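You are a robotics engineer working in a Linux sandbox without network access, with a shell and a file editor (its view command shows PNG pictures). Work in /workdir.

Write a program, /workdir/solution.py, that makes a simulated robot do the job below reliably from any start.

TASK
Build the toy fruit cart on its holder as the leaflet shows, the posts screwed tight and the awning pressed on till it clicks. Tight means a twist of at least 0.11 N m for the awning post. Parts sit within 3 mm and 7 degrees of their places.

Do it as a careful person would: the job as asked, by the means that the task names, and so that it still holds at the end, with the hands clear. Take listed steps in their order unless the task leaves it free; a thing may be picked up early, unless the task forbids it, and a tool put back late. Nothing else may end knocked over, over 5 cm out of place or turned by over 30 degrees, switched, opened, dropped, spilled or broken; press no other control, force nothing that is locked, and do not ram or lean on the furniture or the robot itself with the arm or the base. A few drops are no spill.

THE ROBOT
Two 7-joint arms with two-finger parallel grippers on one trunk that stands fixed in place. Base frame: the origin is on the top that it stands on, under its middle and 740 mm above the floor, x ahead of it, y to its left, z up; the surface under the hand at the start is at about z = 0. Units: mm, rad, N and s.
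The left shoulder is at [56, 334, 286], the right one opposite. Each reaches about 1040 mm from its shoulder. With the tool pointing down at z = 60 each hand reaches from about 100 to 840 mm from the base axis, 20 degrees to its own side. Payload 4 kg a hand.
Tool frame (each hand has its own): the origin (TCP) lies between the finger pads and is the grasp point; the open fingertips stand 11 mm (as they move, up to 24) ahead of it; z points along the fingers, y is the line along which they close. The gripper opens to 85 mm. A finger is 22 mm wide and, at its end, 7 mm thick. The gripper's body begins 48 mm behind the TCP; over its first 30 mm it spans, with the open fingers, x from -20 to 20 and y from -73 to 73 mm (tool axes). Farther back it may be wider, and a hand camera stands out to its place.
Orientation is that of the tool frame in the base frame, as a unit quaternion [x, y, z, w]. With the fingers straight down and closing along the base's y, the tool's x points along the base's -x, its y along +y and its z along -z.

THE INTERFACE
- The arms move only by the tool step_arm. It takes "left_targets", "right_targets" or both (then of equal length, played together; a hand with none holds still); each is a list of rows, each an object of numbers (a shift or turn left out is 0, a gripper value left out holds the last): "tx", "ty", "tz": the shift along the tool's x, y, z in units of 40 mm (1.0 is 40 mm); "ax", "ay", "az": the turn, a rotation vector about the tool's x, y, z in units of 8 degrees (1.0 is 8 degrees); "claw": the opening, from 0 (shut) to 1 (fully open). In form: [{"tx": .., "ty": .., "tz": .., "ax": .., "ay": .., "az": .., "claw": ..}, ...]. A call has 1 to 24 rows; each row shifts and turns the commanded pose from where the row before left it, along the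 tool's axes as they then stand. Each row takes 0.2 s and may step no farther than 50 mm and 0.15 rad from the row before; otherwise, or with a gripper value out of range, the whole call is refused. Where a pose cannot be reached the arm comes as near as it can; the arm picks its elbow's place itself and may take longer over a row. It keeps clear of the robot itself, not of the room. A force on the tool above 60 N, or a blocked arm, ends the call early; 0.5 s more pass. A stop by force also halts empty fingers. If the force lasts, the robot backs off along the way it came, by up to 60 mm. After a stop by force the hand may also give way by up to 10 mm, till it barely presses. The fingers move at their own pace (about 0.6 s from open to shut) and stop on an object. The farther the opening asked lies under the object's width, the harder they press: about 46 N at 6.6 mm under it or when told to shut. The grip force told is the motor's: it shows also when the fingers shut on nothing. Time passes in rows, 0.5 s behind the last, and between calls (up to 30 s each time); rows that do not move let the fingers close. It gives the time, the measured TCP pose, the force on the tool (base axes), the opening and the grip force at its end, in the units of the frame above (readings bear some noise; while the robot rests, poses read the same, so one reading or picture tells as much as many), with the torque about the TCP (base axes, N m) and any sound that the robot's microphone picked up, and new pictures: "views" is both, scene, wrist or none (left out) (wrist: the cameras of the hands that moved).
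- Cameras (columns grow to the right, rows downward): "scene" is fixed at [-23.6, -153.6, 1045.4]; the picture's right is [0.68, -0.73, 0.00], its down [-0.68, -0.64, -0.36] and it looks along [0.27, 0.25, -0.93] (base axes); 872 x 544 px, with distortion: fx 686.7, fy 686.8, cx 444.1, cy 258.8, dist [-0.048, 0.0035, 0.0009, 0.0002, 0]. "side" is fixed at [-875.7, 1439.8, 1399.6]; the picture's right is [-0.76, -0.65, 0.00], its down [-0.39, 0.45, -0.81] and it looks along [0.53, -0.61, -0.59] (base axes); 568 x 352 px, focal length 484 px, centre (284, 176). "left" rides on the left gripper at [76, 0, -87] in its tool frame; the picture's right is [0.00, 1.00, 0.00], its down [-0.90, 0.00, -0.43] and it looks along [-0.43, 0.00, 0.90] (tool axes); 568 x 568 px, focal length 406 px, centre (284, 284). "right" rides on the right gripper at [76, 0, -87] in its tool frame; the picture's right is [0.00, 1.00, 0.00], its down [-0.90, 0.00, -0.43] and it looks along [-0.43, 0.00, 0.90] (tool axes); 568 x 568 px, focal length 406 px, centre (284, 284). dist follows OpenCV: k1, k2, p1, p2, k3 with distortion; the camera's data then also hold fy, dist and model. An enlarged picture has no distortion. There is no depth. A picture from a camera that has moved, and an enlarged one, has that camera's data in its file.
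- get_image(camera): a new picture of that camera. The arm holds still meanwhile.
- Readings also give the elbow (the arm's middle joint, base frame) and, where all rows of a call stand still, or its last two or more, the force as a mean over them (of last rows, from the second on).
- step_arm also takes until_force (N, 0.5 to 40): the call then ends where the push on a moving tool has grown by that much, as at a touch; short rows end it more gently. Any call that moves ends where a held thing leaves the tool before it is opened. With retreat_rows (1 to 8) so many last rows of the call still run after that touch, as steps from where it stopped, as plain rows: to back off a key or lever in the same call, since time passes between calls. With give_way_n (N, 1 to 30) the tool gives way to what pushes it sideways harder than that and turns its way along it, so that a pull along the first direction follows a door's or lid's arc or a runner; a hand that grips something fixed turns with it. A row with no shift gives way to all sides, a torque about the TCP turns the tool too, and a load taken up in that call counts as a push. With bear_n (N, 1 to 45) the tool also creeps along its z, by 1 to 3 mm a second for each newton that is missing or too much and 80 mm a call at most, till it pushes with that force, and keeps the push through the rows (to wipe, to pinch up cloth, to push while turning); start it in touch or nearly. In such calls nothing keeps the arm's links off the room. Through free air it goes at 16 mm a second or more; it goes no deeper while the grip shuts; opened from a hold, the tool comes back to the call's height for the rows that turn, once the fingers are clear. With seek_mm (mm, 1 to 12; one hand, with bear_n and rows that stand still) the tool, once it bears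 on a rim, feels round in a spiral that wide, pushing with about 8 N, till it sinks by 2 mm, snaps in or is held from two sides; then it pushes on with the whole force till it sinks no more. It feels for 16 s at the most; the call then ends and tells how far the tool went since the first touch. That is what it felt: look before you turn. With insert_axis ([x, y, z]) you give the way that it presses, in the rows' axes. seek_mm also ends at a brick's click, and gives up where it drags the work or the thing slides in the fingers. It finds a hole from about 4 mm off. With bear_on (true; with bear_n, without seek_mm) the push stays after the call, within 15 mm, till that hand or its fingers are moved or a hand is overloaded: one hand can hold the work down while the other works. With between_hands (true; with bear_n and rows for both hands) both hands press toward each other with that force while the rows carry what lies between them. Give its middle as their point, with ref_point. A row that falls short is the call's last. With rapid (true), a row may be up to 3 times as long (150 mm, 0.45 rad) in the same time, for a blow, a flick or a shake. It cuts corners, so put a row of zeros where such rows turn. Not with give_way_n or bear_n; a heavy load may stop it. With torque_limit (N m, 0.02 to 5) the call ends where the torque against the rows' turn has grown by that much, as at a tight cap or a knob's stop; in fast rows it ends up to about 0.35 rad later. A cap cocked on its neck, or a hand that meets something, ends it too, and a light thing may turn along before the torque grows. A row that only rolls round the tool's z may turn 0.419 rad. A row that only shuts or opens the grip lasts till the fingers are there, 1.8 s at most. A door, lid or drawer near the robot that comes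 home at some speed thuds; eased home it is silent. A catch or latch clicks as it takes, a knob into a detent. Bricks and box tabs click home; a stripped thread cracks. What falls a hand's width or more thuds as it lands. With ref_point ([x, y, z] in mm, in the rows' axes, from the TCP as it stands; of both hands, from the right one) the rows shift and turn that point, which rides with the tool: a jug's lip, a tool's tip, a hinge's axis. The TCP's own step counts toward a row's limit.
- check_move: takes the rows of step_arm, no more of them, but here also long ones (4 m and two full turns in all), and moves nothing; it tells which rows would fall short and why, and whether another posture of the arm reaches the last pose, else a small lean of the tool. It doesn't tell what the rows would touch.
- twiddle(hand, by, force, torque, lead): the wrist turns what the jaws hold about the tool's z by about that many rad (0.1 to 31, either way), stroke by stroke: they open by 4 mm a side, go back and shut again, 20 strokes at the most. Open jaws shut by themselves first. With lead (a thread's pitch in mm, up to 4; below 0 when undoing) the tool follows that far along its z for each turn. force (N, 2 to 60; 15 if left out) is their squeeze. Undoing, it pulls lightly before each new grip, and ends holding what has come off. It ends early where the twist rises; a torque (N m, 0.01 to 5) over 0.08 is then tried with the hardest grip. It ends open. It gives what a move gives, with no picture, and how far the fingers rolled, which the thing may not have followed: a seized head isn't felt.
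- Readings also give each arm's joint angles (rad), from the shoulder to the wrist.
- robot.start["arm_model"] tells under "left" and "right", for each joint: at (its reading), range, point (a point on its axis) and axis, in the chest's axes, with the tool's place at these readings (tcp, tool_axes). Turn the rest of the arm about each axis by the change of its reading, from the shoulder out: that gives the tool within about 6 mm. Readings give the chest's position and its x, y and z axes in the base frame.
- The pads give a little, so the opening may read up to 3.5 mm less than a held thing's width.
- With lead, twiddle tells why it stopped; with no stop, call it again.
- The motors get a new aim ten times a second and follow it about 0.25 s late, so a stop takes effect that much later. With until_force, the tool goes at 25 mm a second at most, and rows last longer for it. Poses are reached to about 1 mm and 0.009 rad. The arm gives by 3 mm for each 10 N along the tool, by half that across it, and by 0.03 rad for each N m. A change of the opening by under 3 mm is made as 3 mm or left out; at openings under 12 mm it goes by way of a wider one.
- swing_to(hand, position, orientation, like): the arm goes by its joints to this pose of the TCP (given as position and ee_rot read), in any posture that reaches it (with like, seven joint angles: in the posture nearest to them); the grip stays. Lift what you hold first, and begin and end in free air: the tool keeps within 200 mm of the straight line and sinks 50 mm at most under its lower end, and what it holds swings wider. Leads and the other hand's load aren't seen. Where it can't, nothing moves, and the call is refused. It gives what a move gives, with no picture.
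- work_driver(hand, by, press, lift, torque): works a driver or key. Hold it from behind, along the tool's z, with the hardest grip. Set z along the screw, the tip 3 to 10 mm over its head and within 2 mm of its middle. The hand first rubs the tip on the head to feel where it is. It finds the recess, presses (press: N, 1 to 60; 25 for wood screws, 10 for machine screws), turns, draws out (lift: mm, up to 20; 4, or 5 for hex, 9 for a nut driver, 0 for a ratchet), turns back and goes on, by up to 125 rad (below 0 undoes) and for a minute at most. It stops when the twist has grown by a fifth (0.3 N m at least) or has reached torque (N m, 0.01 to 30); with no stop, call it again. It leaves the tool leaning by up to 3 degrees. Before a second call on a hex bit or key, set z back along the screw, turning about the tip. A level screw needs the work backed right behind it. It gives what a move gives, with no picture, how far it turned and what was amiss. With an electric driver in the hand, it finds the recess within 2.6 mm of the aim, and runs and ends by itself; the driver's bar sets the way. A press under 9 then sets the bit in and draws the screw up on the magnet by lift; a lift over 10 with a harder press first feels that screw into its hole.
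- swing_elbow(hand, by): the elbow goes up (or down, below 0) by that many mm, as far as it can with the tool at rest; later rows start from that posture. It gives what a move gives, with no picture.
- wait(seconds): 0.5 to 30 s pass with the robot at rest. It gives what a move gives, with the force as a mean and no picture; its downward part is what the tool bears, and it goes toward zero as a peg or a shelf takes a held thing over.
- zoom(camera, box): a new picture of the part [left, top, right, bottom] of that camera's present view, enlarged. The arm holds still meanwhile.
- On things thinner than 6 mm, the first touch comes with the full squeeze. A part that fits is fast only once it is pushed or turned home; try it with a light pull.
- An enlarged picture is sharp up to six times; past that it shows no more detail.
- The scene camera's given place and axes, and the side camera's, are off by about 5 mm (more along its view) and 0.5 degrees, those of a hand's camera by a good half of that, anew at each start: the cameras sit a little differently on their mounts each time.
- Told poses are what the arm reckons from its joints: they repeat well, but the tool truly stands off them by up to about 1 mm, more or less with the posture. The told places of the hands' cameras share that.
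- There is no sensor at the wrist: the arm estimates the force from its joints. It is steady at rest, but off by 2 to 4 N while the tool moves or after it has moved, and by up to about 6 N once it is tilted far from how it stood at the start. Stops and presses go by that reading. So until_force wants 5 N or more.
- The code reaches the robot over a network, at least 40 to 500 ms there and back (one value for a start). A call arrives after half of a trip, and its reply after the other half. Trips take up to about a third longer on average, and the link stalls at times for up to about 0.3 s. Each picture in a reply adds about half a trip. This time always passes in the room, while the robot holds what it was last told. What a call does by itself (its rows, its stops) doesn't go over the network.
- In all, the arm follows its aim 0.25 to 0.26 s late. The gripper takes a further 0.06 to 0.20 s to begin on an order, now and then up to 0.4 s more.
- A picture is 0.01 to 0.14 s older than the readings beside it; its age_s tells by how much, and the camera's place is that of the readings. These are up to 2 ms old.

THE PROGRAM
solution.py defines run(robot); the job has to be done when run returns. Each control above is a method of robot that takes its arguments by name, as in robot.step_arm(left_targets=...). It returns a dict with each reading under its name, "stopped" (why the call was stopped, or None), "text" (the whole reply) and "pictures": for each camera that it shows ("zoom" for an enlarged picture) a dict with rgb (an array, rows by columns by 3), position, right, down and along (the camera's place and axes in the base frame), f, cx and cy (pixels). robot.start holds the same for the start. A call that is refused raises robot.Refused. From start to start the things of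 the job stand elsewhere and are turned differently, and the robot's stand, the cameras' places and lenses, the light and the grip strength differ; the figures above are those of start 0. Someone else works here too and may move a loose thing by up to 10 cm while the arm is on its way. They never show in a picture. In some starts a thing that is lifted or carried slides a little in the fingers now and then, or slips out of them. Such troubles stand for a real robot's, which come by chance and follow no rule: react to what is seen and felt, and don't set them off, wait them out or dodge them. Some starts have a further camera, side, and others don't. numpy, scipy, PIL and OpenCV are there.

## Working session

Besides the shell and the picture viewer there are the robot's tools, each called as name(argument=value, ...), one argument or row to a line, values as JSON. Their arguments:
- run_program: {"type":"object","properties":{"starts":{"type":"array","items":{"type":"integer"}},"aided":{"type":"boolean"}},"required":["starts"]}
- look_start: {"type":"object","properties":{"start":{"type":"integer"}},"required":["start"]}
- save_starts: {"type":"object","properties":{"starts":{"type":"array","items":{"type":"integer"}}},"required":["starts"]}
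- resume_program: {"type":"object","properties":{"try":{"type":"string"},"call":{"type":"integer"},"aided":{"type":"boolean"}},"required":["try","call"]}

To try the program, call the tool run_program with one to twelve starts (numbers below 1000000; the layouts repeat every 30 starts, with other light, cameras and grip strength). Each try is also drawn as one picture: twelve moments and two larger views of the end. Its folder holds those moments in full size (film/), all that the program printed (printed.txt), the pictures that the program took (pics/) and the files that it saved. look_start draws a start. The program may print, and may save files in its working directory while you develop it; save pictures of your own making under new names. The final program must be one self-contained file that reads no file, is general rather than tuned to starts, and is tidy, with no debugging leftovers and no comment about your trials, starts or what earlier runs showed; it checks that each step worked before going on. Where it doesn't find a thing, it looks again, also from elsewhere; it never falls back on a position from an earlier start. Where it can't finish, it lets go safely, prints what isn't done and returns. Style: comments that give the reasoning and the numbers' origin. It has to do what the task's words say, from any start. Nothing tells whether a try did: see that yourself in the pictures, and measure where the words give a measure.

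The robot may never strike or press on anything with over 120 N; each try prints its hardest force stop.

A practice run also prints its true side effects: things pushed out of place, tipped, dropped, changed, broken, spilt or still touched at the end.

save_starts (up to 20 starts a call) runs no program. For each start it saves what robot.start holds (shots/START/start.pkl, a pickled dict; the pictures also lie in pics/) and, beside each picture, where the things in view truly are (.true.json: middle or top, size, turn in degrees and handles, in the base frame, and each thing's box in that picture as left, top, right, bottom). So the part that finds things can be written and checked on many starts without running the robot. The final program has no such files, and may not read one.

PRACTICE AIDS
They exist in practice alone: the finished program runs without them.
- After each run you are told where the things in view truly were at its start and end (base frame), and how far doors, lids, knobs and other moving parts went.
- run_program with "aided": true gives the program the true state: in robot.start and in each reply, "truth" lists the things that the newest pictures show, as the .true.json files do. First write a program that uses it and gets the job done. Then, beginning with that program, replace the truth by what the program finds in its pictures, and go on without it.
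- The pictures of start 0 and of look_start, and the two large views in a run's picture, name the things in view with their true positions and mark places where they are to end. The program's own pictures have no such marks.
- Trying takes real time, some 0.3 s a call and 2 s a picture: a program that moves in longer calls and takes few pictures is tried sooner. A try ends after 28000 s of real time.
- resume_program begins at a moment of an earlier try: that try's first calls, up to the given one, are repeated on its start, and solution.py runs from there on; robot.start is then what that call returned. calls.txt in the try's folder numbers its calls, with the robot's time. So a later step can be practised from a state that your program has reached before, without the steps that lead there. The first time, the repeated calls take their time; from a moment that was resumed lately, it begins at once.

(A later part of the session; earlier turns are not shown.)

```bash
cd /workdir && cat src/a_base.py src/b_models.py
```

```text
import math
from functools import cached_property, lru_cache
from itertools import cycle, islice, product
from typing import NamedTuple

import cv2
import numpy as np
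from numpy.linalg import inv, norm
from scipy.spatial import ConvexHull, cKDTree
from scipy.spatial.transform import Rotation


# ---------------------------------------------------------------- poses
# A pose is a 4 x 4 matrix. Lengths are in mm, angles in degrees unless a name says otherwise.

def shift(x=0.0, y=0.0, z=0.0):
    pose = np.eye(4)
    pose[:3, 3] = x, y, z
    return pose


def turn(x=0.0, y=0.0, z=0.0):
    """The rotation with this rotation vector."""
    pose = np.eye(4)
    pose[:3, :3] = cv2.Rodrigues(np.radians([x, y, z]))[0]
    return pose


def twist(six):
    return shift(*six[:3]) @ turn(*six[3:])


def untwist(pose):
    return np.r_[pose[:3, 3], Rotation.from_matrix(pose[:3, :3]).as_rotvec(degrees=True)]


def lifted(pose, by):
    return shift(z=by) @ pose


def distance(a, b):
    """How far apart two poses are, in mm and in degrees."""
    return norm(a[:3, 3] - b[:3, 3]), norm(untwist(inv(a) @ b)[3:])


def carry(pose, points):
    return np.asarray(points, float) @ pose[:3, :3].T + pose[:3, 3]


def unit(vectors):
    return vectors / np.maximum(norm(vectors, axis=-1, keepdims=True), 1e-9)


def heading(pose):
    return math.degrees(math.atan2(pose[1, 0], pose[0, 0]))


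def angle_between(a, b):
    return math.degrees(math.acos(np.clip(np.dot(unit(np.asarray(a)), unit(np.asarray(b))), -1, 1)))


def tilt(pose):
    return angle_between(pose[:3, 2], (0, 0, 1))


DOWN = turn(y=180)      # the tool's fingers straight down, closing along the base's y


def over(x, y, z, yaw):
    """The tool's pose at this place, with the fingers down."""
    return shift(x, y, z) @ turn(z=yaw) @ DOWN


# ---------------------------------------------------------------- solids

class Solid:
    """A convex solid of one paint, less some convex holes."""

    def __init__(self, points, paint=None, holes=()):
        self.hull = ConvexHull(points)
        self.corners = self.hull.points[self.hull.vertices]
        self.planes = np.unique(self.hull.equations.round(5), axis=0)
        self.middle = (self.corners.min(0) + self.corners.max(0)) / 2
        self.radius = norm(self.corners - self.middle, axis=1).max()
        self.paint = paint
        self.holes = [Solid(hole) for hole in holes]

    def edges(self, spacing):
        """Points along the edges, each as a row: place, direction, and the normals of its two faces."""
        hull, rows = self.hull, []
        normals = hull.equations[:, :3]
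        for face, (corners, neighbours) in enumerate(zip(hull.simplices, hull.neighbors)):
            for k, other in enumerate(neighbours):
                if other > face and normals[face] @ normals[other] < 0.9999:
                    a, b = hull.points[np.delete(corners, k)]
                    count = max(1, round(norm(b - a) / spacing))
                    rest = np.r_[unit(b - a), normals[face], normals[other]]
                    rows += [np.r_[a + (b - a) * (i + 0.5) / count, rest] for i in range(count)]
        return rows + [row for hole in self.holes for row in hole.edges(spacing)]

    def span(self, eye, rays, swell=0.0):
        """How far along each ray it enters and leaves the solid, and the faces there."""
        normals = self.planes[:, :3]
        slope = rays @ normals.T
        slope[np.abs(slope) < 1e-9] = 1e-9
        far = (swell - normals @ eye - self.planes[:, 3]) / slope
        entering, leaving = np.where(slope < 0, far, -np.inf), np.where(slope > 0, far, np.inf)
        return entering.max(1), leaving.min(1), normals[entering.argmax(1)], normals[leaving.argmin(1)]

    def gap(self, points):
        """A lower bound of each point's distance from the solid; below 0 inside."""
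        return (points @ self.planes[:, :3].T + self.planes[:, 3]).max(1)


class Shape:
    """A rigid thing made of solids."""

    def __init__(self, *solids, spacing=6):
        self.solids, self.spacing = solids, spacing
        self.corners = np.vstack([solid.corners for solid in solids])
        self.middle = (self.corners.min(0) + self.corners.max(0)) / 2
        self.radius = norm(self.corners - self.middle, axis=1).max()

    @cached_property
    def edges(self):
        return np.array([row for solid in self.solids for row in solid.edges(self.spacing)])

    @cached_property
    def skin(self):
        """Corners and edge points, thinned out, for telling distances."""
        points = np.vstack([self.corners, self.edges[:, :3]])
        return points[np.unique((points / max(3, self.spacing)).round(), axis=0, return_index=True)[1]]

    def cast(self, eye, rays, swell=0.0):
        """What unit rays from the eye meet first: distance (inf for nothing), normal and paint."""
        far = np.full(len(rays), np.inf)
        normal, paint = np.zeros((len(rays), 3)), np.full(len(rays), "", "U8")
        for solid in self.solids:
            to = solid.middle - eye
            near = np.flatnonzero(to @ to - (rays @ to) ** 2 < (solid.radius + 2 * swell + 0.1) ** 2)
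            if not len(near):
                continue
            enter, leave, face, _ = solid.span(eye, rays[near], swell)
            for hole in solid.holes:
                start, end, _, wall = hole.span(eye, rays[near], 0.02 + swell)
                inside = (start <= enter) & (enter < end)
                enter, face = np.where(inside, end, enter), np.where(inside[:, None], -wall, face)
            first = (enter < leave) & (enter > 0) & (enter < far[near])
            hit = near[first]
            far[hit], normal[hit], paint[hit] = enter[first], face[first], solid.paint or ""
        return far, normal, paint

    def gap(self, points, within=40.0):
        """The least distance of any of the points from the shape, up to `within`."""
        least = within
        points = points[norm(points - self.middle, axis=1) < self.radius + within]
        for solid in self.solids:
            near = points[norm(points - solid.middle, axis=1) < solid.radius + least]
            if len(near):
                least = min(least, solid.gap(near).min())
        return least


def joined(members):
    """One shape made of some (shape, pose)."""
    return Shape(*[Solid(carry(pose, solid.corners), solid.paint, [carry(pose, hole.corners) for hole in solid.holes])
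                   for shape, pose in members for solid in shape.solids], spacing=members[0][0].spacing)


def bottom(shape, pose):
    return carry(pose, shape.corners)[:, 2].min()


def clearance(these, those, within=30.0):
    """The least distance between two lists of (shape, pose), up to `within`; below 0 where they overlap."""
    for a, pose_a in these:
        for b, pose_b in those:
            if norm(carry(pose_a, a.middle) - carry(pose_b, b.middle)) < a.radius + b.radius + within:
                within = a.gap(carry(inv(pose_a) @ pose_b, b.skin), within)
                within = b.gap(carry(inv(pose_b) @ pose_a, a.skin), within)
                if within < -5:
                    return within
    return within


def block(x, y, z, corner=0.0):
    """Corner points of a box with rounded upright edges. A single number stands for -it to +it."""
    (x0, x1), (y0, y1), z = [sorted(v) if np.ndim(v) else (-v, v) for v in (x, y, z)]
    arc = np.radians(np.linspace(0, 90, 5 if corner else 1))
    return np.array([(cx - sx * corner * (1 - math.cos(a)), cy - sy * corner * (1 - math.sin(a)), h)
                     for cx, sx in ((x0, -1), (x1, 1)) for cy, sy in ((y0, -1), (y1, 1))
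                     for a in arc for h in z])


def turned(profile, at=(0, 0, 0), sides=24):
    """Corner points of an upright body of revolution with this profile of (radius, height)."""
    around = np.linspace(0, 2 * np.pi, sides, endpoint=False)
    return np.array([(r * math.cos(a), r * math.sin(a), h) for r, h in profile for a in around]) + at


def rod(radius, z0, z1, x=0.0, chamfer=0.0):
    profile = [(radius, z0), (radius, z1 - chamfer), (radius - chamfer, z1)]
    return turned(profile, (x, 0, 0))


def ball(radius, at):
    return turned([(radius * math.cos(a), radius * math.sin(a)) for a in np.radians(np.arange(-80, 81, 20))], at, 18)


def extruded(outline, axis, ends):
    """Corner points of a prism along this axis (0 or 1) with an outline of (other axis, height)."""
    return np.array([(end, a, h) if axis == 0 else (a, end, h) for a, h in outline for end in ends], float)
# ---------------------------------------------------------------- the kit
# Sizes were fitted to close-up pictures of the parts; as the edges are bevelled, heights come out
# up to a millimetre short. Each part's frame has x along the cart (the handle end is at -x) and
# z up from its underside; a wheel set's is in the middle of its axle.

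BOTH = (-1, 1)


def holder_shape():
    return Shape(Solid(block(99.6, 21.6, (0, 4)), "grey"), Solid(block(119.6, 10.6, (0, 4)), "grey"),
                 *[Solid(block((s * 11.2, s * 36.8), 19.8, (4, 15.6)), "grey") for s in BOTH],
                 Solid(rod(3.1, 15.6, 25, -24), "steel"), Solid(rod(2.1, 15.6, 25, 24), "steel"),
                 *[Solid(rod(4.1, 4, 6.6, s * 111.1, 1), "steel") for s in BOTH], spacing=2.5)


def chassis_shape():
    def wall(ends):
        notches = [extruded([(x - wide, 20.5), (x + wide, 20.5), (x + 4.1, low), (x - 4.1, low)], 1, ends)
                   for x in (-50, 50) for wide, low in ((5.9, 17.4), (4.1, 10.5))]
        return Solid(block(84.9, ends, (4.3, 20.5)), "blue", notches)

    return Shape(Solid(block(93.1, 29, (0, 4.3), 4.1), "blue", [rod(4.6, 0, 4.3, -24), rod(3.6, 0, 4.3, 24)]),
                 wall((25.3, 28.8)), wall((-25.3, -28.8)),
                 Solid(rod(8, 4.3, 20.8, 80), "blue"), Solid(block((-84.5, -75.5), 4.5, (4.3, 20.8)), "blue"),
                 *[Solid(rod(3.9, 20.8, 40.6, s * 80, 1), "steel") for s in BOTH], spacing=2.5)


def wheel_shape():
    def across(profile, paint, sides=24):
        return Solid(carry(turn(x=90), turned(profile, sides=sides)), paint)

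    tyre = [(22.9, 31), (24.9, 33), (24.9, 39.1), (22.9, 41.1)]
    return Shape(across([(6.2, -19.3), (6.2, 19.3)], "red"), across([(2.9, -31), (2.9, 31)], "steel"),
                 *[across([(r, s * h) for r, h in tyre], "red", 36) for s in BOTH],
                 *[across([(20.2, s * 41.1), (20.2, s * 41.3)], "spokes", 36) for s in BOTH], spacing=2)


def handle_shape():
    return Shape(Solid(block(10.9, 10.9, (0, 14.8), 4), "yellow", [block(4.9, 4.9, (0, 14.8))]),
                 Solid(block((-51.1, -10.9), 5.45, (0, 11.3)), "yellow"),
                 Solid(block((-77, -51.1), 22, (0, 11.3), 8), "yellow", [block((-70, -58), 15, (0, 11.3))]),
                 spacing=1.5)


def deck_shape():
    pockets = [block((x - 20.8, x + 20.8), 22.8, (4.2, 9)) for x in (-44, 0, 44)]
    return Shape(Solid(block(92.9, 29, (0, 4.2), 4), "white", [rod(4.6, 0, 4.2, s * 80) for s in BOTH]),
                 Solid(block(67.9, 26, (4.2, 9)), "white", pockets), spacing=2.5)


def post_shape():
    return Shape(Solid(rod(10.8, 0, 16.6), "yellow"), Solid(rod(8, 16.6, 98.8), "yellow"),
                 Solid(rod(3.8, 98.8, 108.8, 0, 0.7), "yellow"), spacing=2)


def punnet_shape(fruit):
    return Shape(Solid(block(19.9, 22, (0, 7), 1), "crate"), Solid(block(20.4, 22.4, (7, 18), 1), "crate"),
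                 *[Solid(ball(8.6, (a * 9.25, b * 10, 21.5)), fruit) for a in BOTH for b in BOTH], spacing=1.5)


def awning_shape():
    solids = [Solid(block(92.9, 11.9, (14.3, 20.8)), "red", [rod(4.5, 14.3, 20.8, s * 79.9) for s in BOTH]),
              Solid(block(34.9, 9.9, (20.8, 34.4), 3), "red", [block(15.5, 2.9, (20.8, 34.4))])]
    cuts = np.linspace(-92.9, 92.9, 10)
    for s in BOTH:
        slope = [(s * 11.9, 20.8), (s * 45, 6.8), (s * 45, 3.8), (s * 11.9, 17.8)]
        for k in range(9):
            paint = "white" if k % 2 else "red"
            solids += [Solid(extruded(slope, 0, cuts[k:k + 2]), paint),
                       Solid(block(cuts[k:k + 2], (s * 42.5, s * 45), (0, 5.8)), paint)]
    return Shape(*solids, spacing=2.5)


def sign_shape():
    return Shape(Solid(carry(turn(x=90), block(28.8, (13.9, 41.1), 2.5, 5.2)), "cream"),
                 Solid(block(15, 2.5, (0, 13.9)), "cream"), spacing=1.5)


def wheel_rest_shape():
    cheeks = [Solid(block((x - 5.3, x + 5.3), 11, (4, 30)), "tan") for x in (-48, -22.5, 22.5, 48)]
    beds = [Solid(block((x - 7.5, x + 7.5), 11, (4, 19.5)), "tan") for x in (-35.2, 35.2)]
    return Shape(Solid(block(65, 27, (0, 4), 3), "tan"), *cheeks, *beds, spacing=3)


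def sign_rest_shape():
    return Shape(Solid(block(30, 22, (0, 14), 3), "tan", [block(16, 3.2, (4, 14))]), spacing=2)


def leaflet_shape():
    """The printed board, and behind it the room that its prop takes up."""
    return Shape(Solid(extruded([(-96, 0), (-94, 0), (38, 264), (36, 265)], 0, (-210, 210)), "print"),
                 Solid(extruded([(-92, 0), (97, 0), (38, 260)], 0, (-209, 209))), spacing=8)


def carton_shape():
    return Shape(Solid(block(120, 65, (0, 110)), "card"), spacing=8)


SHAPES = {"holder": holder_shape(), "chassis": chassis_shape(), "wheels": wheel_shape(), "handle": handle_shape(),
          "deck": deck_shape(), "post": post_shape(), "awning": awning_shape(), "sign": sign_shape(),
          "purple": punnet_shape("purple"), "orange": punnet_shape("orange"), "green": punnet_shape("green"),
          "wheel rest": wheel_rest_shape(), "sign rest": sign_rest_shape(),
          "leaflet": leaflet_shape(), "carton": carton_shape()}


# ---------------------------------------------------------------- the gripper

def tip_reach(opening):
    """How far the fingertips stand ahead of the TCP: they swing on links 57 mm long."""
    return math.sqrt(57 ** 2 - (opening / 2 - 6.5) ** 2) - 33


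@lru_cache(maxsize=None)
def finger_shape(opening):
    """Both fingers in the tool frame: pad, the bone behind it, and the linkage."""
    tip, half, solids = tip_reach(opening), opening / 2, []
    for s in BOTH:
        linkage = np.r_[block(16, (s * (half + 1), s * (half + 33)), (tip - 48, tip - 37)),
                        block(20, (s * 6, s * 72), (-88, -62))]
        solids += [Solid(block(11, (s * half, s * (half + 7)), (tip - 38, tip))),
                   Solid(block(8, (s * (half + 7), s * (half + 14)), (tip - 40, tip - 6))), Solid(linkage)]
    return Shape(*solids, spacing=3)


# Palm, wrist, the box on its back, the camera with its bracket, and the wrist's own camera housing.
HAND_BODY = Shape(Solid(np.r_[block(20, 24, (-48, -50)), block(20, 42, (-75, -98))]), Solid(rod(39, -330, -98)),
                  Solid(block((-57, -30), 17, (-122, -83))), Solid(block((63, 101), 15, (-118, -83))),
                  Solid(block((35, 70), 8, (-126, -103))), Solid(block((30, 83), 46, (-175, -133))), spacing=10)

# The robot's mast: its foot, the bracket on it, and the pole that leans back.
MAST = Shape(Solid(rod(50, 0, 75)), Solid(block((-115, 62), 28, (75, 112))),
             Solid(np.r_[turned([(22, 110)], (-3, 0, 0)), turned([(22, 760)], (-155, 0, 0))]), spacing=10)

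# An arm's base with its shoulder; and the upper arm, which stands upright while that arm is parked.
COLUMN = Shape(Solid(rod(48, 0, 190), "white"),
               Solid(turned([(48, 190), (72, 240), (72, 335), (58, 400)]), "white"), spacing=10)
PARKED_ARM = Shape(Solid(rod(70, 380, 760)), spacing=15)

# The robot refuses to bring a hand within about 8 mm of that base: plans keep 12 mm off.
COLUMN_GUARD = Shape(Solid(rod(60, 0, 190)), Solid(turned([(60, 187), (84, 237), (84, 337), (70, 402)])), spacing=10)
```

```bash
cd /workdir && cat src/d_arm.py src/e_world.py
```

```text
# ---------------------------------------------------------------- an arm

class Trouble(Exception):
    """A step went otherwise than planned. It may be tried again."""


def camera_of(picture):
    camera = shift(*picture["position"])
    camera[:3, :3] = Rotation.from_matrix(np.c_[picture["right"], picture["down"], picture["along"]]).as_matrix()
    return camera


class Arm:
    """One arm with its hand and camera. It is always used elbow up, in the upright plane through its base."""

    def __init__(self, robot, name):
        self.robot, self.name, self.side = robot, name, 1 if name == "left" else -1
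        model = robot.start["arm_model"][name]
        joints = np.array(model["point"])
        self.shoulder = np.r_[joints[0, :2], joints[1, 2]] + robot.start["chest position"]
        self.upper, self.fore = norm(joints[3] - joints[1]), norm(joints[5] - joints[3])
        self.hand = norm(model["tcp"] - joints[5])
        self.limits = np.array(model["range"])
        self.ready = over(320, self.side * 190, 380, self.side * 90)    # in free air: the leaflet is 265 mm tall
        self.correction = np.eye(4)     # from the camera's told place to its true one
        self.held = None                # the thing in the fingers
        self.grip = None                # its pose in the tool frame
        self.held_width = 0.0
        self.read(robot.start)
        self.aim = self.pose            # where the motors' present orders take the tool, on average

    def read(self, reply):
        self.pose = shift(*reply[self.name + "_position"])
        self.pose[:3, :3] = Rotation.from_quat(reply[self.name + "_ee_rot"]).as_matrix()
        self.opening = float(reply[self.name + "_gripper_width"])
        self.elbow = np.array(reply[self.name + "_elbow"])
        self.last_joint = math.degrees(reply[self.name + "_joint angles"][6])
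        if self.held:
            self.held.pose = self.pose @ self.grip
        return reply

    def parts(self, pose, opening=None):
        """(shape, pose) of all that moves with the tool."""
        fingers = finger_shape(round(float(np.clip(self.opening if opening is None else opening, 0, 85))))
        return [(fingers, pose), (HAND_BODY, pose)] + ([(self.held.shape, pose @ self.grip)] if self.held else [])

    # -- reach

    def posture(self, pose):
        """The joint angles (rad) for a tool pose, or None where one is too near its limit."""
        wrist = pose[:3, 3] - self.hand * pose[:3, 2] - self.shoulder
        bearing = math.atan2(wrist[1], wrist[0])
        cosine = (wrist @ wrist - self.upper ** 2 - self.fore ** 2) / (2 * self.upper * self.fore)
        if not -1 < cosine < math.cos(0.36):        # an arm that is all but straight is clumsy
            return None
        elbow = math.acos(cosine)
        shoulder = (math.atan2(norm(wrist[:2]), wrist[2])
                    - math.atan2(self.fore * math.sin(elbow), self.upper + self.fore * cosine))
        forearm = turn(z=math.degrees(bearing)) @ turn(y=math.degrees(shoulder + elbow))
        swivel, bend, roll = Rotation.from_matrix(forearm[:3, :3].T @ pose[:3, :3]).as_euler("ZYZ")
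        angles = np.array([-self.side * bearing, shoulder, 0, elbow, self.side * swivel, bend,
                           self.side * roll % (2 * math.pi) - math.pi])
        margin = np.array([0.1, 0.1, 0, 0.06, 0.1, 0.08, 0.14])
        inside = np.all((angles > self.limits[:, 0] + margin) & (angles < self.limits[:, 1] - margin))
        return angles if inside and bend > 0.2 and abs(swivel) < 1.5 else None

    def reaches(self, *poses):
        return all(self.posture(pose) is not None for pose in poses)

    def polar(self, pose):
        """The wrist's bearing, radius and height from the shoulder, and the tool's lean (2) and roll.

        Straight lines in these keep the wrist off the base and the last joint off its stop."""
        wrist = pose[:3, 3] - self.hand * pose[:3, 2] - self.shoulder
        bearing = math.degrees(math.atan2(wrist[1], wrist[0]))
        local = turn(z=-bearing) @ pose
        lean = unit(np.cross((0, 0, -1), local[:3, 2])) * angle_between((0, 0, -1), local[:3, 2])
        roll = heading(turn(*-lean) @ local @ inv(DOWN)) % 360
        return np.array([bearing, norm(wrist[:2]), wrist[2], lean[0], lean[1], roll])

    def from_polar(self, polar):
        bearing, radius, height, lean_x, lean_y, roll = polar
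        return (shift(*self.shoulder) @ turn(z=bearing) @ shift(radius, 0, height) @ turn(lean_x, lean_y)
                @ turn(z=roll) @ DOWN @ shift(z=self.hand))

    def raised(self, pose, z):
        """The pose with its TCP at this height, drawn in where the arm is too short for that."""
        polar = self.polar(lifted(pose, z - pose[2, 3]))
        polar[1] = min(polar[1], math.sqrt(max((self.upper + self.fore - 17) ** 2 - polar[2] ** 2, 1)))
        return self.from_polar(polar)

    def arc(self, start, goal):
        """Poses from start to goal, round the arm's base, each a row's length from the last."""
        a, b = self.polar(start), self.polar(goal)
        coarse = [self.from_polar(a + (b - a) * share) for share in np.linspace(0, 1, 9)]
        mm, degrees = 8 * np.max([distance(p, q) for p, q in zip(coarse, coarse[1:])], 0)
        count = math.ceil(max(mm / 36, degrees / 7.5, 1e-3))
        return [self.from_polar(a + (b - a) * (k + 1) / count) for k in range(count)]

    # -- moves

    def play(self, poses, opening=None, look=False, **options):
        """Moves through the poses, a row each."""
        rows = [dict(zip(("tx", "ty", "tz", "ax", "ay", "az"),
                         (untwist(inv(a) @ b) / (40, 40, 40, 8, 8, 8)).tolist()))
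                for a, b in zip([self.aim] + poses, poses)]
        if opening is not None:
            rows[0]["claw"] = float(np.clip(opening / 85, 0, 1))
        if look:
            rows += [{"tx": 0.0}]       # lets the arm come to rest, as the picture is older than the readings
        while True:
            some, rows = rows[:24], rows[24:]
            reply = self.read(self.robot.step_arm(**{self.name + "_targets": some}, **options,
                                                  views="wrist" if look and not rows else "none"))
            if reply["stopped"] or not rows:
                break
        # Rows are relative, so that errors would add up. But the joints stick, which scatters each
        # single reading by 0.3 mm: after a short move only a part of the miss is believed.
        missed = reply["stopped"] or distance(poses[-1], self.pose)[0] > 2.5
        trust = 1.0 if missed else 0.8 if distance(self.aim, poses[-1])[0] > 50 else 0.4
        self.aim = poses[-1] @ twist(trust * untwist(inv(poses[-1]) @ self.pose))
        return reply

    def line(self, goal, step=20.0, **options):
        """Moves straight to the goal, in rows of at most `step` mm."""
        mm, degrees = distance(self.aim, goal)
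        count, way = math.ceil(max(mm / step, degrees / 4, 1e-3)), untwist(inv(self.aim) @ goal)
        return self.play([self.aim @ twist(way * (k + 1) / count) for k in range(count)], **options)

    def rise(self, by, step=20.0, **options):
        return self.line(lifted(self.aim, by), step, **options)

    def open_to(self, opening):
        return self.play([self.aim], opening)

    def order(self, control, **arguments):
        """Uses one of the robot's own moves."""
        reply = self.read(control(hand=self.name, **arguments))
        self.aim = self.pose
        return reply

    def swing(self, goal):
        """Goes by the joints, which also brings the elbow back into the arm's plane."""
        self.order(self.robot.swing_to, position=goal[:3, 3].tolist(), like=self.posture(goal).tolist(),
                   orientation=Rotation.from_matrix(goal[:3, :3]).as_quat().tolist())

    def lift_elbow(self):
        """Rows let the elbow drift sideways and down, where it would come near the leaflet or the mast."""
        angles = self.posture(self.pose)
        sag = 0 if angles is None else self.shoulder[2] + self.upper * math.cos(angles[1]) - self.elbow[2]
        if sag > 50:
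            self.order(self.robot.swing_elbow, by=float(sag))

    def unwind(self, goal, last_joint):
        """Rolls back to a pose with the fingers down, the way round that takes the last joint to where it was there."""
        rolled = self.side * (last_joint - self.last_joint)
        rolled += (heading(self.pose @ inv(goal)) - rolled + 180) % 360 - 180
        count = math.ceil(abs(rolled) / 7 + 1e-3)
        self.play([goal @ turn(z=rolled * ((k + 1) / count - 1)) for k in range(count)])
        self.lift_elbow()

    def view(self, reply=None):
        """The hand's picture from this reply, or else a new one."""
        if not reply or self.name not in (reply.get("pictures") or {}):
            reply = self.robot.get_image(camera=self.name)
        picture = reply["pictures"][self.name]
        return View(picture, camera_of(picture) @ self.correction, self.parts(self.pose)[:1])
# ---------------------------------------------------------------- what is where

# The things to find, in the order of the search: how many there are, and after how many degrees each looks the same.
# Large and plain things come first, as they hide or mimic the others.
INVENTORY = {"awning": (1, 180), "chassis": (1, 180), "wheels": (2, 180), "post": (2, 15), "handle": (1, 360),
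             "purple": (1, 180), "orange": (1, 180), "green": (1, 180), "deck": (1, 180), "holder": (1, 180),
             "sign": (1, 180), "carton": (1, 180), "wheel rest": (1, 180), "sign rest": (1, 180)}
SCENERY = ("carton", "sign rest", "wheel rest")

# Turns about the upright after which a thing looks nearly the same, but would not fit.
NEAR_TWINS = {"chassis": 180, "purple": 90, "orange": 90, "green": 90}


def standing(name):
    """The pose of a thing that stands the right way up at the origin; the sign stands in its rest."""
    return lifted(resting(SHAPES[name]), 4 * (name == "sign"))


class Thing:
    def __init__(self, name, pose):
        self.name, self.shape, self.pose = name, SHAPES[name], pose
        self.step = None        # the number of the leaflet's step, once it is fitted
        self.lost = False       # it is not where `pose` says, though probably near
        self.failures = []      # the holds that came to nothing where it now lies
        self.laid_at = []       # where it was put down before; if it has to move on, that spot was no good

    @property
    def middle(self):
        return carry(self.pose, self.shape.middle)

    @property
    def top(self):
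        return carry(self.pose, self.shape.corners)[:, 2].max()

    @property
    def on_cart(self):
        return self.step is not None

    def put(self, pose):
        """Round things look the same when rolled. Their frames are kept so that one of their grips lies level."""
        if self.name == "wheels" and abs(pose[2, 1]) < 0.9:
            pose = pose @ turn(y=math.degrees(math.atan2(pose[2, 0], pose[2, 2])))
        if self.name == "post" and tilt(pose) > 3:
            pose = pose @ turn(z=math.degrees(math.atan2(pose[2, 1], pose[2, 0])))
        self.pose, self.lost = pose, False


class World:
    def __init__(self, arms):
        self.things, self.walls = [], []
        self.low, self.high = np.array([-100.0, -750.0]), np.array([800.0, 750.0])      # the table's corners
        self.columns = {arm: shift(*arm.shoulder[:2]) for arm in arms}

    def named(self, name):
        return [thing for thing in self.things if thing.name == name]

    def seen(self, *without):
        """(shape, pose) of what may show in a picture."""
        return ([(thing.shape, thing.pose) for thing in self.things if thing not in without and not thing.lost]
                + [(MAST, np.eye(4))] + [(COLUMN, pose) for pose in self.columns.values()])

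    def obstacles(self, arm, *without):
        guards = [(COLUMN_GUARD, pose) for pose in self.columns.values()]
        parked = [(PARKED_ARM, pose) for other, pose in self.columns.items() if other is not arm]
        return self.seen(arm.held, *without) + guards + parked + self.walls

    def on_table(self, points, margin=0.0):
        return np.all((points[..., :2] > self.low + margin) & (points[..., :2] < self.high - margin), axis=-1)

    def find_table(self, views):
        """The table is the largest patch of its brown. Walls may stand right at its far edge and its ends."""
        xs, ys = np.arange(-300, 1100, 10), np.arange(-1000, 1000, 10)
        points = np.stack(np.meshgrid(xs, ys, [0.0], indexing="ij"), -1)[:, :, 0]
        brown = np.max([view.sample(view.grid_shares @ colours_of("wood") * view.free(()), view.project(points) / 3)
                        for view in views], 0)
        brown = cv2.morphologyEx((brown > 0.6).astype(np.uint8), cv2.MORPH_OPEN, np.ones((3, 3)))
        _, labels = cv2.connectedComponents(brown)
        top = labels == np.bincount(labels[brown > 0]).argmax()
        xs, ys = xs[top.sum(1) > 0.2 * top.sum(1).max()], ys[top.sum(0) > 0.2 * top.sum(0).max()]
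        self.fence(np.array([xs[0], ys[0]], float), np.array([xs[-1], ys[-1]], float))
        self.find_leaflet(views, points, brown)

    def fence(self, low, high):
        self.low, self.high = low, high
        (x0, y0), (x1, y1), up = low, high, (0, 1200)
        self.walls = [(Shape(Solid(points, "print"), spacing=400), np.eye(4))
                      for points in (block((x1, x1 + 300), (y0, y1), up), block((x0, x1), (y0 - 300, y0), up),
                                     block((x0, x1), (y1, y1 + 300), up))]

    def find_leaflet(self, views, points, brown):
        """The leaflet is as pale as the walls. But it is a notch in the table's brown, which fringes its foot."""
        probes = np.array(list(product(range(-255, 256, 30), range(-141, 0, 30), [0])))
        under = (np.abs(probes[:, 0]) < 210) & (probes[:, 1] > -96)
        spots, options = points[self.on_table(points, 60) & (brown == 0)], []
        for yaw in range(0, 360, 5):
            cells = (spots[:, None] + carry(turn(z=yaw), probes) - points[0, 0]) / 10 + 0.5
            wood = View.sample(brown.astype(np.float32), cells[..., 1::-1])
            worth = wood[:, ~under].mean(1) - 2 * wood[:, under].mean(1)
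            options.append((worth.max(), shift(*spots[worth.argmax()]) @ turn(z=yaw)))
        pose = max(options, key=lambda option: option[0])[1]
        fit = measure(SHAPES["leaflet"], pose, views, (), (20, 20, 0.01, 0.01, 0.01, 3), (35, 12, 8))
        self.things.append(Thing("leaflet", fit.pose))

    def look_for(self, name, views, count=1, without=(), near=None):
        """Poses at which the views show such a thing standing, the best first. What is known already is left out."""
        shape, others = SHAPES[name], self.seen(*without)
        slack = max(10, shape.radius / 6)

        def allowed(points):
            return self.on_table(points) & (near is None or norm(points[..., :2] - near[:2], axis=-1) < 150 + shape.radius)

        found = []
        search = Search(shape, standing(name), views, [view.free(others) for view in views])
        for pose, ratings in search.best(allowed, count + 3, np.arange(0, INVENTORY[name][1], 15), max(5, shape.radius / 9)):
            view = views[np.argmax(ratings / [view.mm_per_pixel(pose[:3, 3]) for view in views])]
            fit = measure(shape, pose, [view], others, (slack, slack, 0.1, 0.02, 0.02, 8), (1.8 * slack, 4, 2))
            found.append((np.sort(ratings)[-2:].mean() + fit.share, fit.pose))
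        poses = []
        for worth, pose in sorted(found, key=lambda entry: -entry[0]):
            if worth > 0.8 and all(norm((pose - other)[:2, 3]) > 20 for other in poses):
                poses.append(pose)
        return poses[:count]

    def tumbled(self, thing, views):
        """A search for a thing that fell. The walls are known too, or they would pass for a pale part."""
        return Tumbled(thing.shape, views, self.seen(thing) + self.walls)

    def take_stock(self, views):
        """Looks for all that is not known yet. Returns the names of the kit's parts that are still missing."""
        for name, (count, _) in INVENTORY.items():
            missing = count - len(self.named(name))
            for pose in self.look_for(name, views, missing) if missing else ():
                # The carton is nearly the table's colour, and must not be imagined where something else stands.
                if name != "carton" or clearance([(SHAPES[name], pose)], self.seen()) > -5:
                    self.things.append(Thing(name, pose))
        return [name for name, (count, _) in INVENTORY.items() if name not in SCENERY and len(self.named(name)) < count]
```

```bash
cd /workdir && cat src/f_plan.py
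```

```text
# ---------------------------------------------------------------- the leaflet's steps

class Step(NamedTuple):
    name: str
    place: np.ndarray   # in the cart's frame, which is that of the chassis
    entry: float        # how far above its place the part first meets the cart
    guides: tuple       # the parts that it goes into, and is aimed by
    aside: float        # how far to the side the part has to be held for these to show


ON_HOLDER = shift(z=16)
STEPS = [Step("chassis", np.eye(4), 10, ("holder",), 65),
         Step("wheels", shift(-50, 0, 14), 10, ("chassis",), 0),
         Step("wheels", shift(50, 0, 14), 10, ("chassis",), 0),
         Step("handle", shift(-80, 0, 4.5), 36.5, ("chassis",), 35),
         Step("deck", shift(z=21), 20, ("chassis",), 70),
         Step("post", shift(-80, 0, 26), 15, ("chassis", "deck"), 35),
         Step("post", shift(80, 0, 26), 15, ("chassis", "deck"), 35),
         Step("purple", shift(-44, 0, 26), 5, ("deck",), 55),
         Step("orange", shift(0, 0, 26), 5, ("deck",), 55),
         Step("green", shift(44, 0, 26), 5, ("deck",), 55),
         Step("awning", shift(z=111), 10, ("post",), 90),
         Step("sign", shift(z=132), 14, ("awning",), 30)]

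FASTENED = ("post", "awning")       # these are turned or pressed home, along the tool's own axis
LIDS = ("deck", "awning")           # these shut the earlier parts in

# Turns about the upright that leave a part as it is, where these are not 0 and 180 degrees.
SYMMETRY = {"chassis": (0,), "handle": (0,), "post": range(0, 360, 30)}

# The room that the finished cart takes up, down to the table.
CART_ZONE = Shape(Solid(block((-75, 75), 41, (-15, 60))), Solid(block((-158, 122), 29, (-15, 60))))


@lru_cache(maxsize=None)
def guide_shape(names):
    """These parts of the cart as one shape in the cart's frame."""
    members = [(SHAPES[step.name], step.place) for step in STEPS if step.name in names]
    return joined(members or [(SHAPES["holder"], inv(ON_HOLDER))])


# ---------------------------------------------------------------- ways to hold the parts

class Grip(NamedTuple):
    centre: tuple       # between the faces that the pads press on, in the part's frame
    depth: float        # how far the fingertips reach beyond that
    yaw: float          # at 0 the fingers close along the part's y
    width: float
    cost: float = 0.0
    steady: bool = True     # enough to fit the part with; else it serves only to move it
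    roll: float = 0.0       # at 90 the fingers close along the part's z

    @property
    def frame(self):
        return shift(*self.centre) @ turn(z=self.yaw) @ turn(x=self.roll)


# The fingertips stay above the wheels that flank the deck.
PUNNET_GRIPS = [Grip((0, 0, 12.5), 0, 0, 44), Grip((0, 0, 12.5), 2.5, 90, 40, 10, False)]

# A wheel set is best held by one wheel, as its rest flanks the sleeve. The sign is held by its
# ends, so that it faces the camera.
GRIPS = {"chassis": [Grip((x, 0, 12), 5, 0, 58, abs(x)) for x in (0, -12, 12, -30, 30)],
         "wheels": [Grip((0, s * 36, 0), -9.5, 0, 10.2) for s in BOTH] + [Grip((0, 0, 0), 6.5, 90, 12, 10)]
         + [Grip((0, s * 36, 0), 9, 90, 50, 30) for s in BOTH],
         "handle": [Grip((x, 0, 5.6), 2.6, 0, 11, abs(x + 35)) for x in (-35, -27)]
         + [Grip((-64, 0, 5.6), 2.6, 0, 44, 25, False), Grip((0, 0, 7.4), 4.4, 0, 21.8, 35, False)],
         "deck": [Grip((x, 0, 2.1), 1.9, 0, 58, abs(x)) for x in (0, -10, 10, -25, 25, -45, 45)]
         + [Grip((x, 0, 2.1), 1.9, 0, 58, 75, False) for x in (-75, 75)],
         "post": [Grip((0, 0, 84), 12, yaw, 16) for yaw in range(0, 180, 30)]
         + [Grip((0, 0, z), depth, 0, 16, 15, False) for z in (60, 35) for depth in (12, 4)],
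         "purple": PUNNET_GRIPS, "orange": PUNNET_GRIPS, "green": PUNNET_GRIPS,
         "awning": [Grip((x, 0, 27.6), 4.6, 0, 19.8, abs(x)) for x in (0, -18, 18)],
         "sign": [Grip((0, 0, 25), 7, 90, 57.6), Grip((0, 0, 0), 7, 90, 30, 20, False)]
         + [Grip((x, 0, 20.5), 7, 0, 41.1, 10 + abs(x), False, 90) for x in (0, -10, 10)]}

# Besides upright, the ways in which a part that fell over can be laid on the table.
ON_A_SIDE = [turn(x=90), turn(x=-90), turn(y=90), turn(y=-90)]
LYING = {"post": [turn(y=-90)], "sign": ON_A_SIDE[:2], "wheels": ON_A_SIDE[:2],
         "purple": ON_A_SIDE, "orange": ON_A_SIDE, "green": ON_A_SIDE}

SLANT = 51          # degrees that the hand may lean: a part on its side is righted from +45 to -45
LEANS = [s * lean for lean in (8, 16, 24, 32, 40, 45, 49) for s in BOTH] + [0]
RELEASE = 4.0       # mm that the fingers open to let go: the cart leaves little room


class Hold(NamedTuple):
    """One way to take a thing."""
    arm: Arm
    grip: Grip
    flip: float         # 0 or 180: on which side the camera is
    lean: float         # about the fingers' closing line
    pitch: float        # the same, by as much as the part has fallen over
    opening: float

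    def tool(self, pose):
        """The tool's pose for a thing at this pose.

        A leaning pad (22 wide) is raised so that its corner goes no lower on the thing, nor into the table.
        On a part that lies flat only that corner bites, and so it is brought over the grip's centre."""
        grip, lean = self.grip, math.radians(self.lean)
        flat = tilt(pose) > 30 and carry(pose, grip.centre)[2] < 12
        tips = (pose @ grip.frame @ turn(y=self.pitch) @ shift(z=11 * abs(math.sin(lean)) - grip.depth)
                @ turn(z=self.flip) @ DOWN @ shift(8 * math.sin(2 * lean) * flat) @ turn(y=self.lean))
        lowest = tips[2, 3] - 11 * abs(tips[2, 0]) - (grip.width / 2 + 7) * abs(tips[2, 1])
        return lifted(tips, max(0.0, 0.2 - lowest)) @ shift(z=-tip_reach(grip.width))

    def look_height(self, thing, pose):
        """How far above the grasp the fingertips are 25 mm over the thing."""
        tips = carry(self.tool(pose), (0, 0, tip_reach(self.grip.width)))[2]
        return carry(pose, thing.shape.corners)[:, 2].max() + 25 - tips


def off_the_table(tool, opening):
    return bottom(HAND_BODY, tool) >= 10 and bottom(finger_shape(round(opening)), tool) >= -0.5


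class Planner:
    """Chooses holds and paths that keep the hand clear of all that the world knows of."""

    def __init__(self, world, arms):
        self.world, self.arms = world, arms

    def room(self, arm, tool, opening, obstacles, heights):
        """The hand's least clearance at these heights above the tool's pose."""
        least = 12.0
        for height in heights:
            pose = lifted(tool, height)
            if not (arm.reaches(pose) and off_the_table(pose, opening)):
                return -np.inf
            least = clearance([(finger_shape(round(opening)), pose), (HAND_BODY, pose)], obstacles, least)
            if least < 0:
                break
        return least

    def holds(self, thing, pose, busy):
        """All holds in reach with their costs, the cheapest first: upright, and by the arm that is out already."""
        options = []
        for arm, grip, flip, lean in product(self.arms, GRIPS[thing.name], (0, 180), LEANS):
            up = (pose @ grip.frame)[2]
            pitch = math.degrees(math.atan2(up[0], up[2]))
            hold = Hold(arm, grip, flip, lean, pitch if abs(pitch) > 30 else 0, 0)
            tool = hold.tool(pose)
            slant = tilt(tool @ DOWN)
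            angles = arm.posture(tool) if slant < SLANT and abs(tool[2, 1]) < 0.5 else None
            if angles is not None and all(old[:4] != hold[:4] for old in thing.failures):
                cost = grip.cost + 0.6 * (abs(lean) + slant) + 40 * max(0.0, 1.0 - angles[3]) + 8 * (arm is not busy)
                cost += 10 * sum((old.arm is arm) + (old.grip == grip) + (old[:3] == hold[:3]) for old in thing.failures)
                options += [(cost + extra, hold._replace(opening=max(grip.width + spare, 14)))
                            for spare, extra in ((14, 0), (8, 8))]
        return sorted(options, key=lambda option: option[0])

    def room_to_take(self, thing, pose, hold):
        tool, top = hold.tool(pose), hold.look_height(thing, pose)
        own = self.room(hold.arm, tool, hold.opening, [(thing.shape, pose)], (0, top / 4))
        if own < 0:
            return own
        return self.room(hold.arm, tool, hold.opening, self.world.obstacles(hold.arm, thing), (0, top / 2, top))

    def goal_for(self, thing, hold, grip, step, cart):
        """The turn of the part on its place with which it can be fitted as it sits in the tool, or None."""
        if tilt(grip @ DOWN) > (12 if thing.name in FASTENED else SLANT):
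            return None
        obstacles, best = self.world.obstacles(hold.arm, thing), (np.inf, None)
        for yaw in SYMMETRY.get(thing.name, (0, 180)):
            pose = cart @ step.place @ turn(z=yaw) @ inv(grip)
            # The camera looks towards the tool's -x: the middle of the cart should lie that way.
            cost = (inv(pose) @ cart)[0, 3] + 0.05 * abs(hold.arm.polar(pose)[5] - 180)
            heights = 0, step.entry, step.entry + 45
            if cost < best[0] and self.room(hold.arm, pose, hold.grip.width + RELEASE, obstacles, heights) > -1:
                best = cost, turn(z=yaw)
        return best[1]

    def best_hold(self, thing, pose, busy, suits, limit=np.inf):
        """(cost, hold) of the cheapest hold under the limit that has room and for which suits(hold, grip) is true."""
        best = limit, None
        for cost, hold in self.holds(thing, pose, busy):
            if cost >= best[0]:
                break
            room = self.room_to_take(thing, pose, hold)
            cost += 5 * max(0.0, 7 - room)
            if room > 1 and cost < best[0] and suits(hold, inv(hold.tool(pose)) @ pose):
                best = cost, hold
        return best

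    def route(self, arm, goal, opening):
        """Poses that lead up, round the arm's base and down to the goal with room to spare, or None."""
        obstacles = self.world.obstacles(arm)

        def lowest(pose):
            return min(bottom(*part) for part in arm.parts(pose, opening))

        def room(pose):
            # The table counts too: the tool dips on its way from one lean to another.
            return clearance(arm.parts(pose, opening), obstacles, min(20, lowest(pose)))

        def porch(pose):
            """A pose near this one from which the hand can rise freely.

            The mast and the arms' bases overhang the table, and a wrist that leans far soon reaches its stop."""
            need = min(5, room(pose) - 2)
            tcp, lean = pose[:3, 3], unit(np.cross(pose[:3, 2], (0, 0, -1))) * tilt(pose @ DOWN)
            sidesteps = [(0, 0)] + list(product((20, 45, 80), range(0, 360, 45)))
            for ease, (reach, bearing) in product((0, 0.5, 1), sidesteps):
                out = (shift(*tcp + carry(turn(z=bearing), (reach, 0, 0.4 * reach + 80 * ease)))
                       @ turn(*ease * lean) @ shift(*-tcp) @ pose)
                steps, shaft = arm.arc(pose, out), [arm.raised(out, z) for z in np.arange(out[2, 3] + 30, 400, 40)]
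                if (arm.reaches(*steps, *shaft) and all(room(step) > 12 for step in shaft)
                        and all(room(step) > need for step in steps)):
                    return out
            return pose

        def cruise(start, end):
            # A load goes as low as it can, where a slip does least harm. An empty hand goes over the height of a post.
            floor = 0 if distance(start, end)[0] < 100 else 40 if arm.held else 130
            least = max(pose[2, 3] + floor - lowest(pose) for pose in (start, end))
            usual = least if arm.held and floor else max(least, start[2, 3], end[2, 3])
            levels = sorted(np.r_[np.arange(usual, least, -30), np.arange(usual, 440, 15)], key=lambda z: abs(z - usual))
            ends = room(start) - 2, room(end) - 2
            for margin, z in product((15, 6), levels):
                corners = [start, arm.raised(start, z), arm.raised(end, z), end]
                legs = [arm.arc(a, b) for a, b in zip(corners, corners[1:])]
                needs = min(margin, ends[0]), margin, min(margin, ends[1])
                if (arm.reaches(*legs[1]) and room(corners[1]) > margin
                        and all(room(pose) > need for leg, need in zip(legs, needs) for pose in leg)):
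                    return corners
            return None

        def way(start, end):
            corners = cruise(start, end) or cruise(porch(start), porch(end))
            return corners and [start, *corners, end]

        def in_the_open(pose):
            return arm.from_polar(np.r_[arm.polar(arm.ready)[:5], arm.polar(pose)[5]])

        # Where the hand has no room to roll on its way, it goes out into the open for that.
        corners = way(arm.aim, goal)
        if not corners:
            out, back = way(arm.aim, in_the_open(arm.aim)), way(in_the_open(goal), goal)
            if not (out and back):
                return None
            corners = out + back
        # The arm lags behind its aim; a row at rest keeps it from cutting the corner.
        return [pose for a, b in zip(corners, corners[1:]) if max(distance(a, b)) > 0.5
                for pose in arm.arc(a, b) + [b]] or [goal]
```

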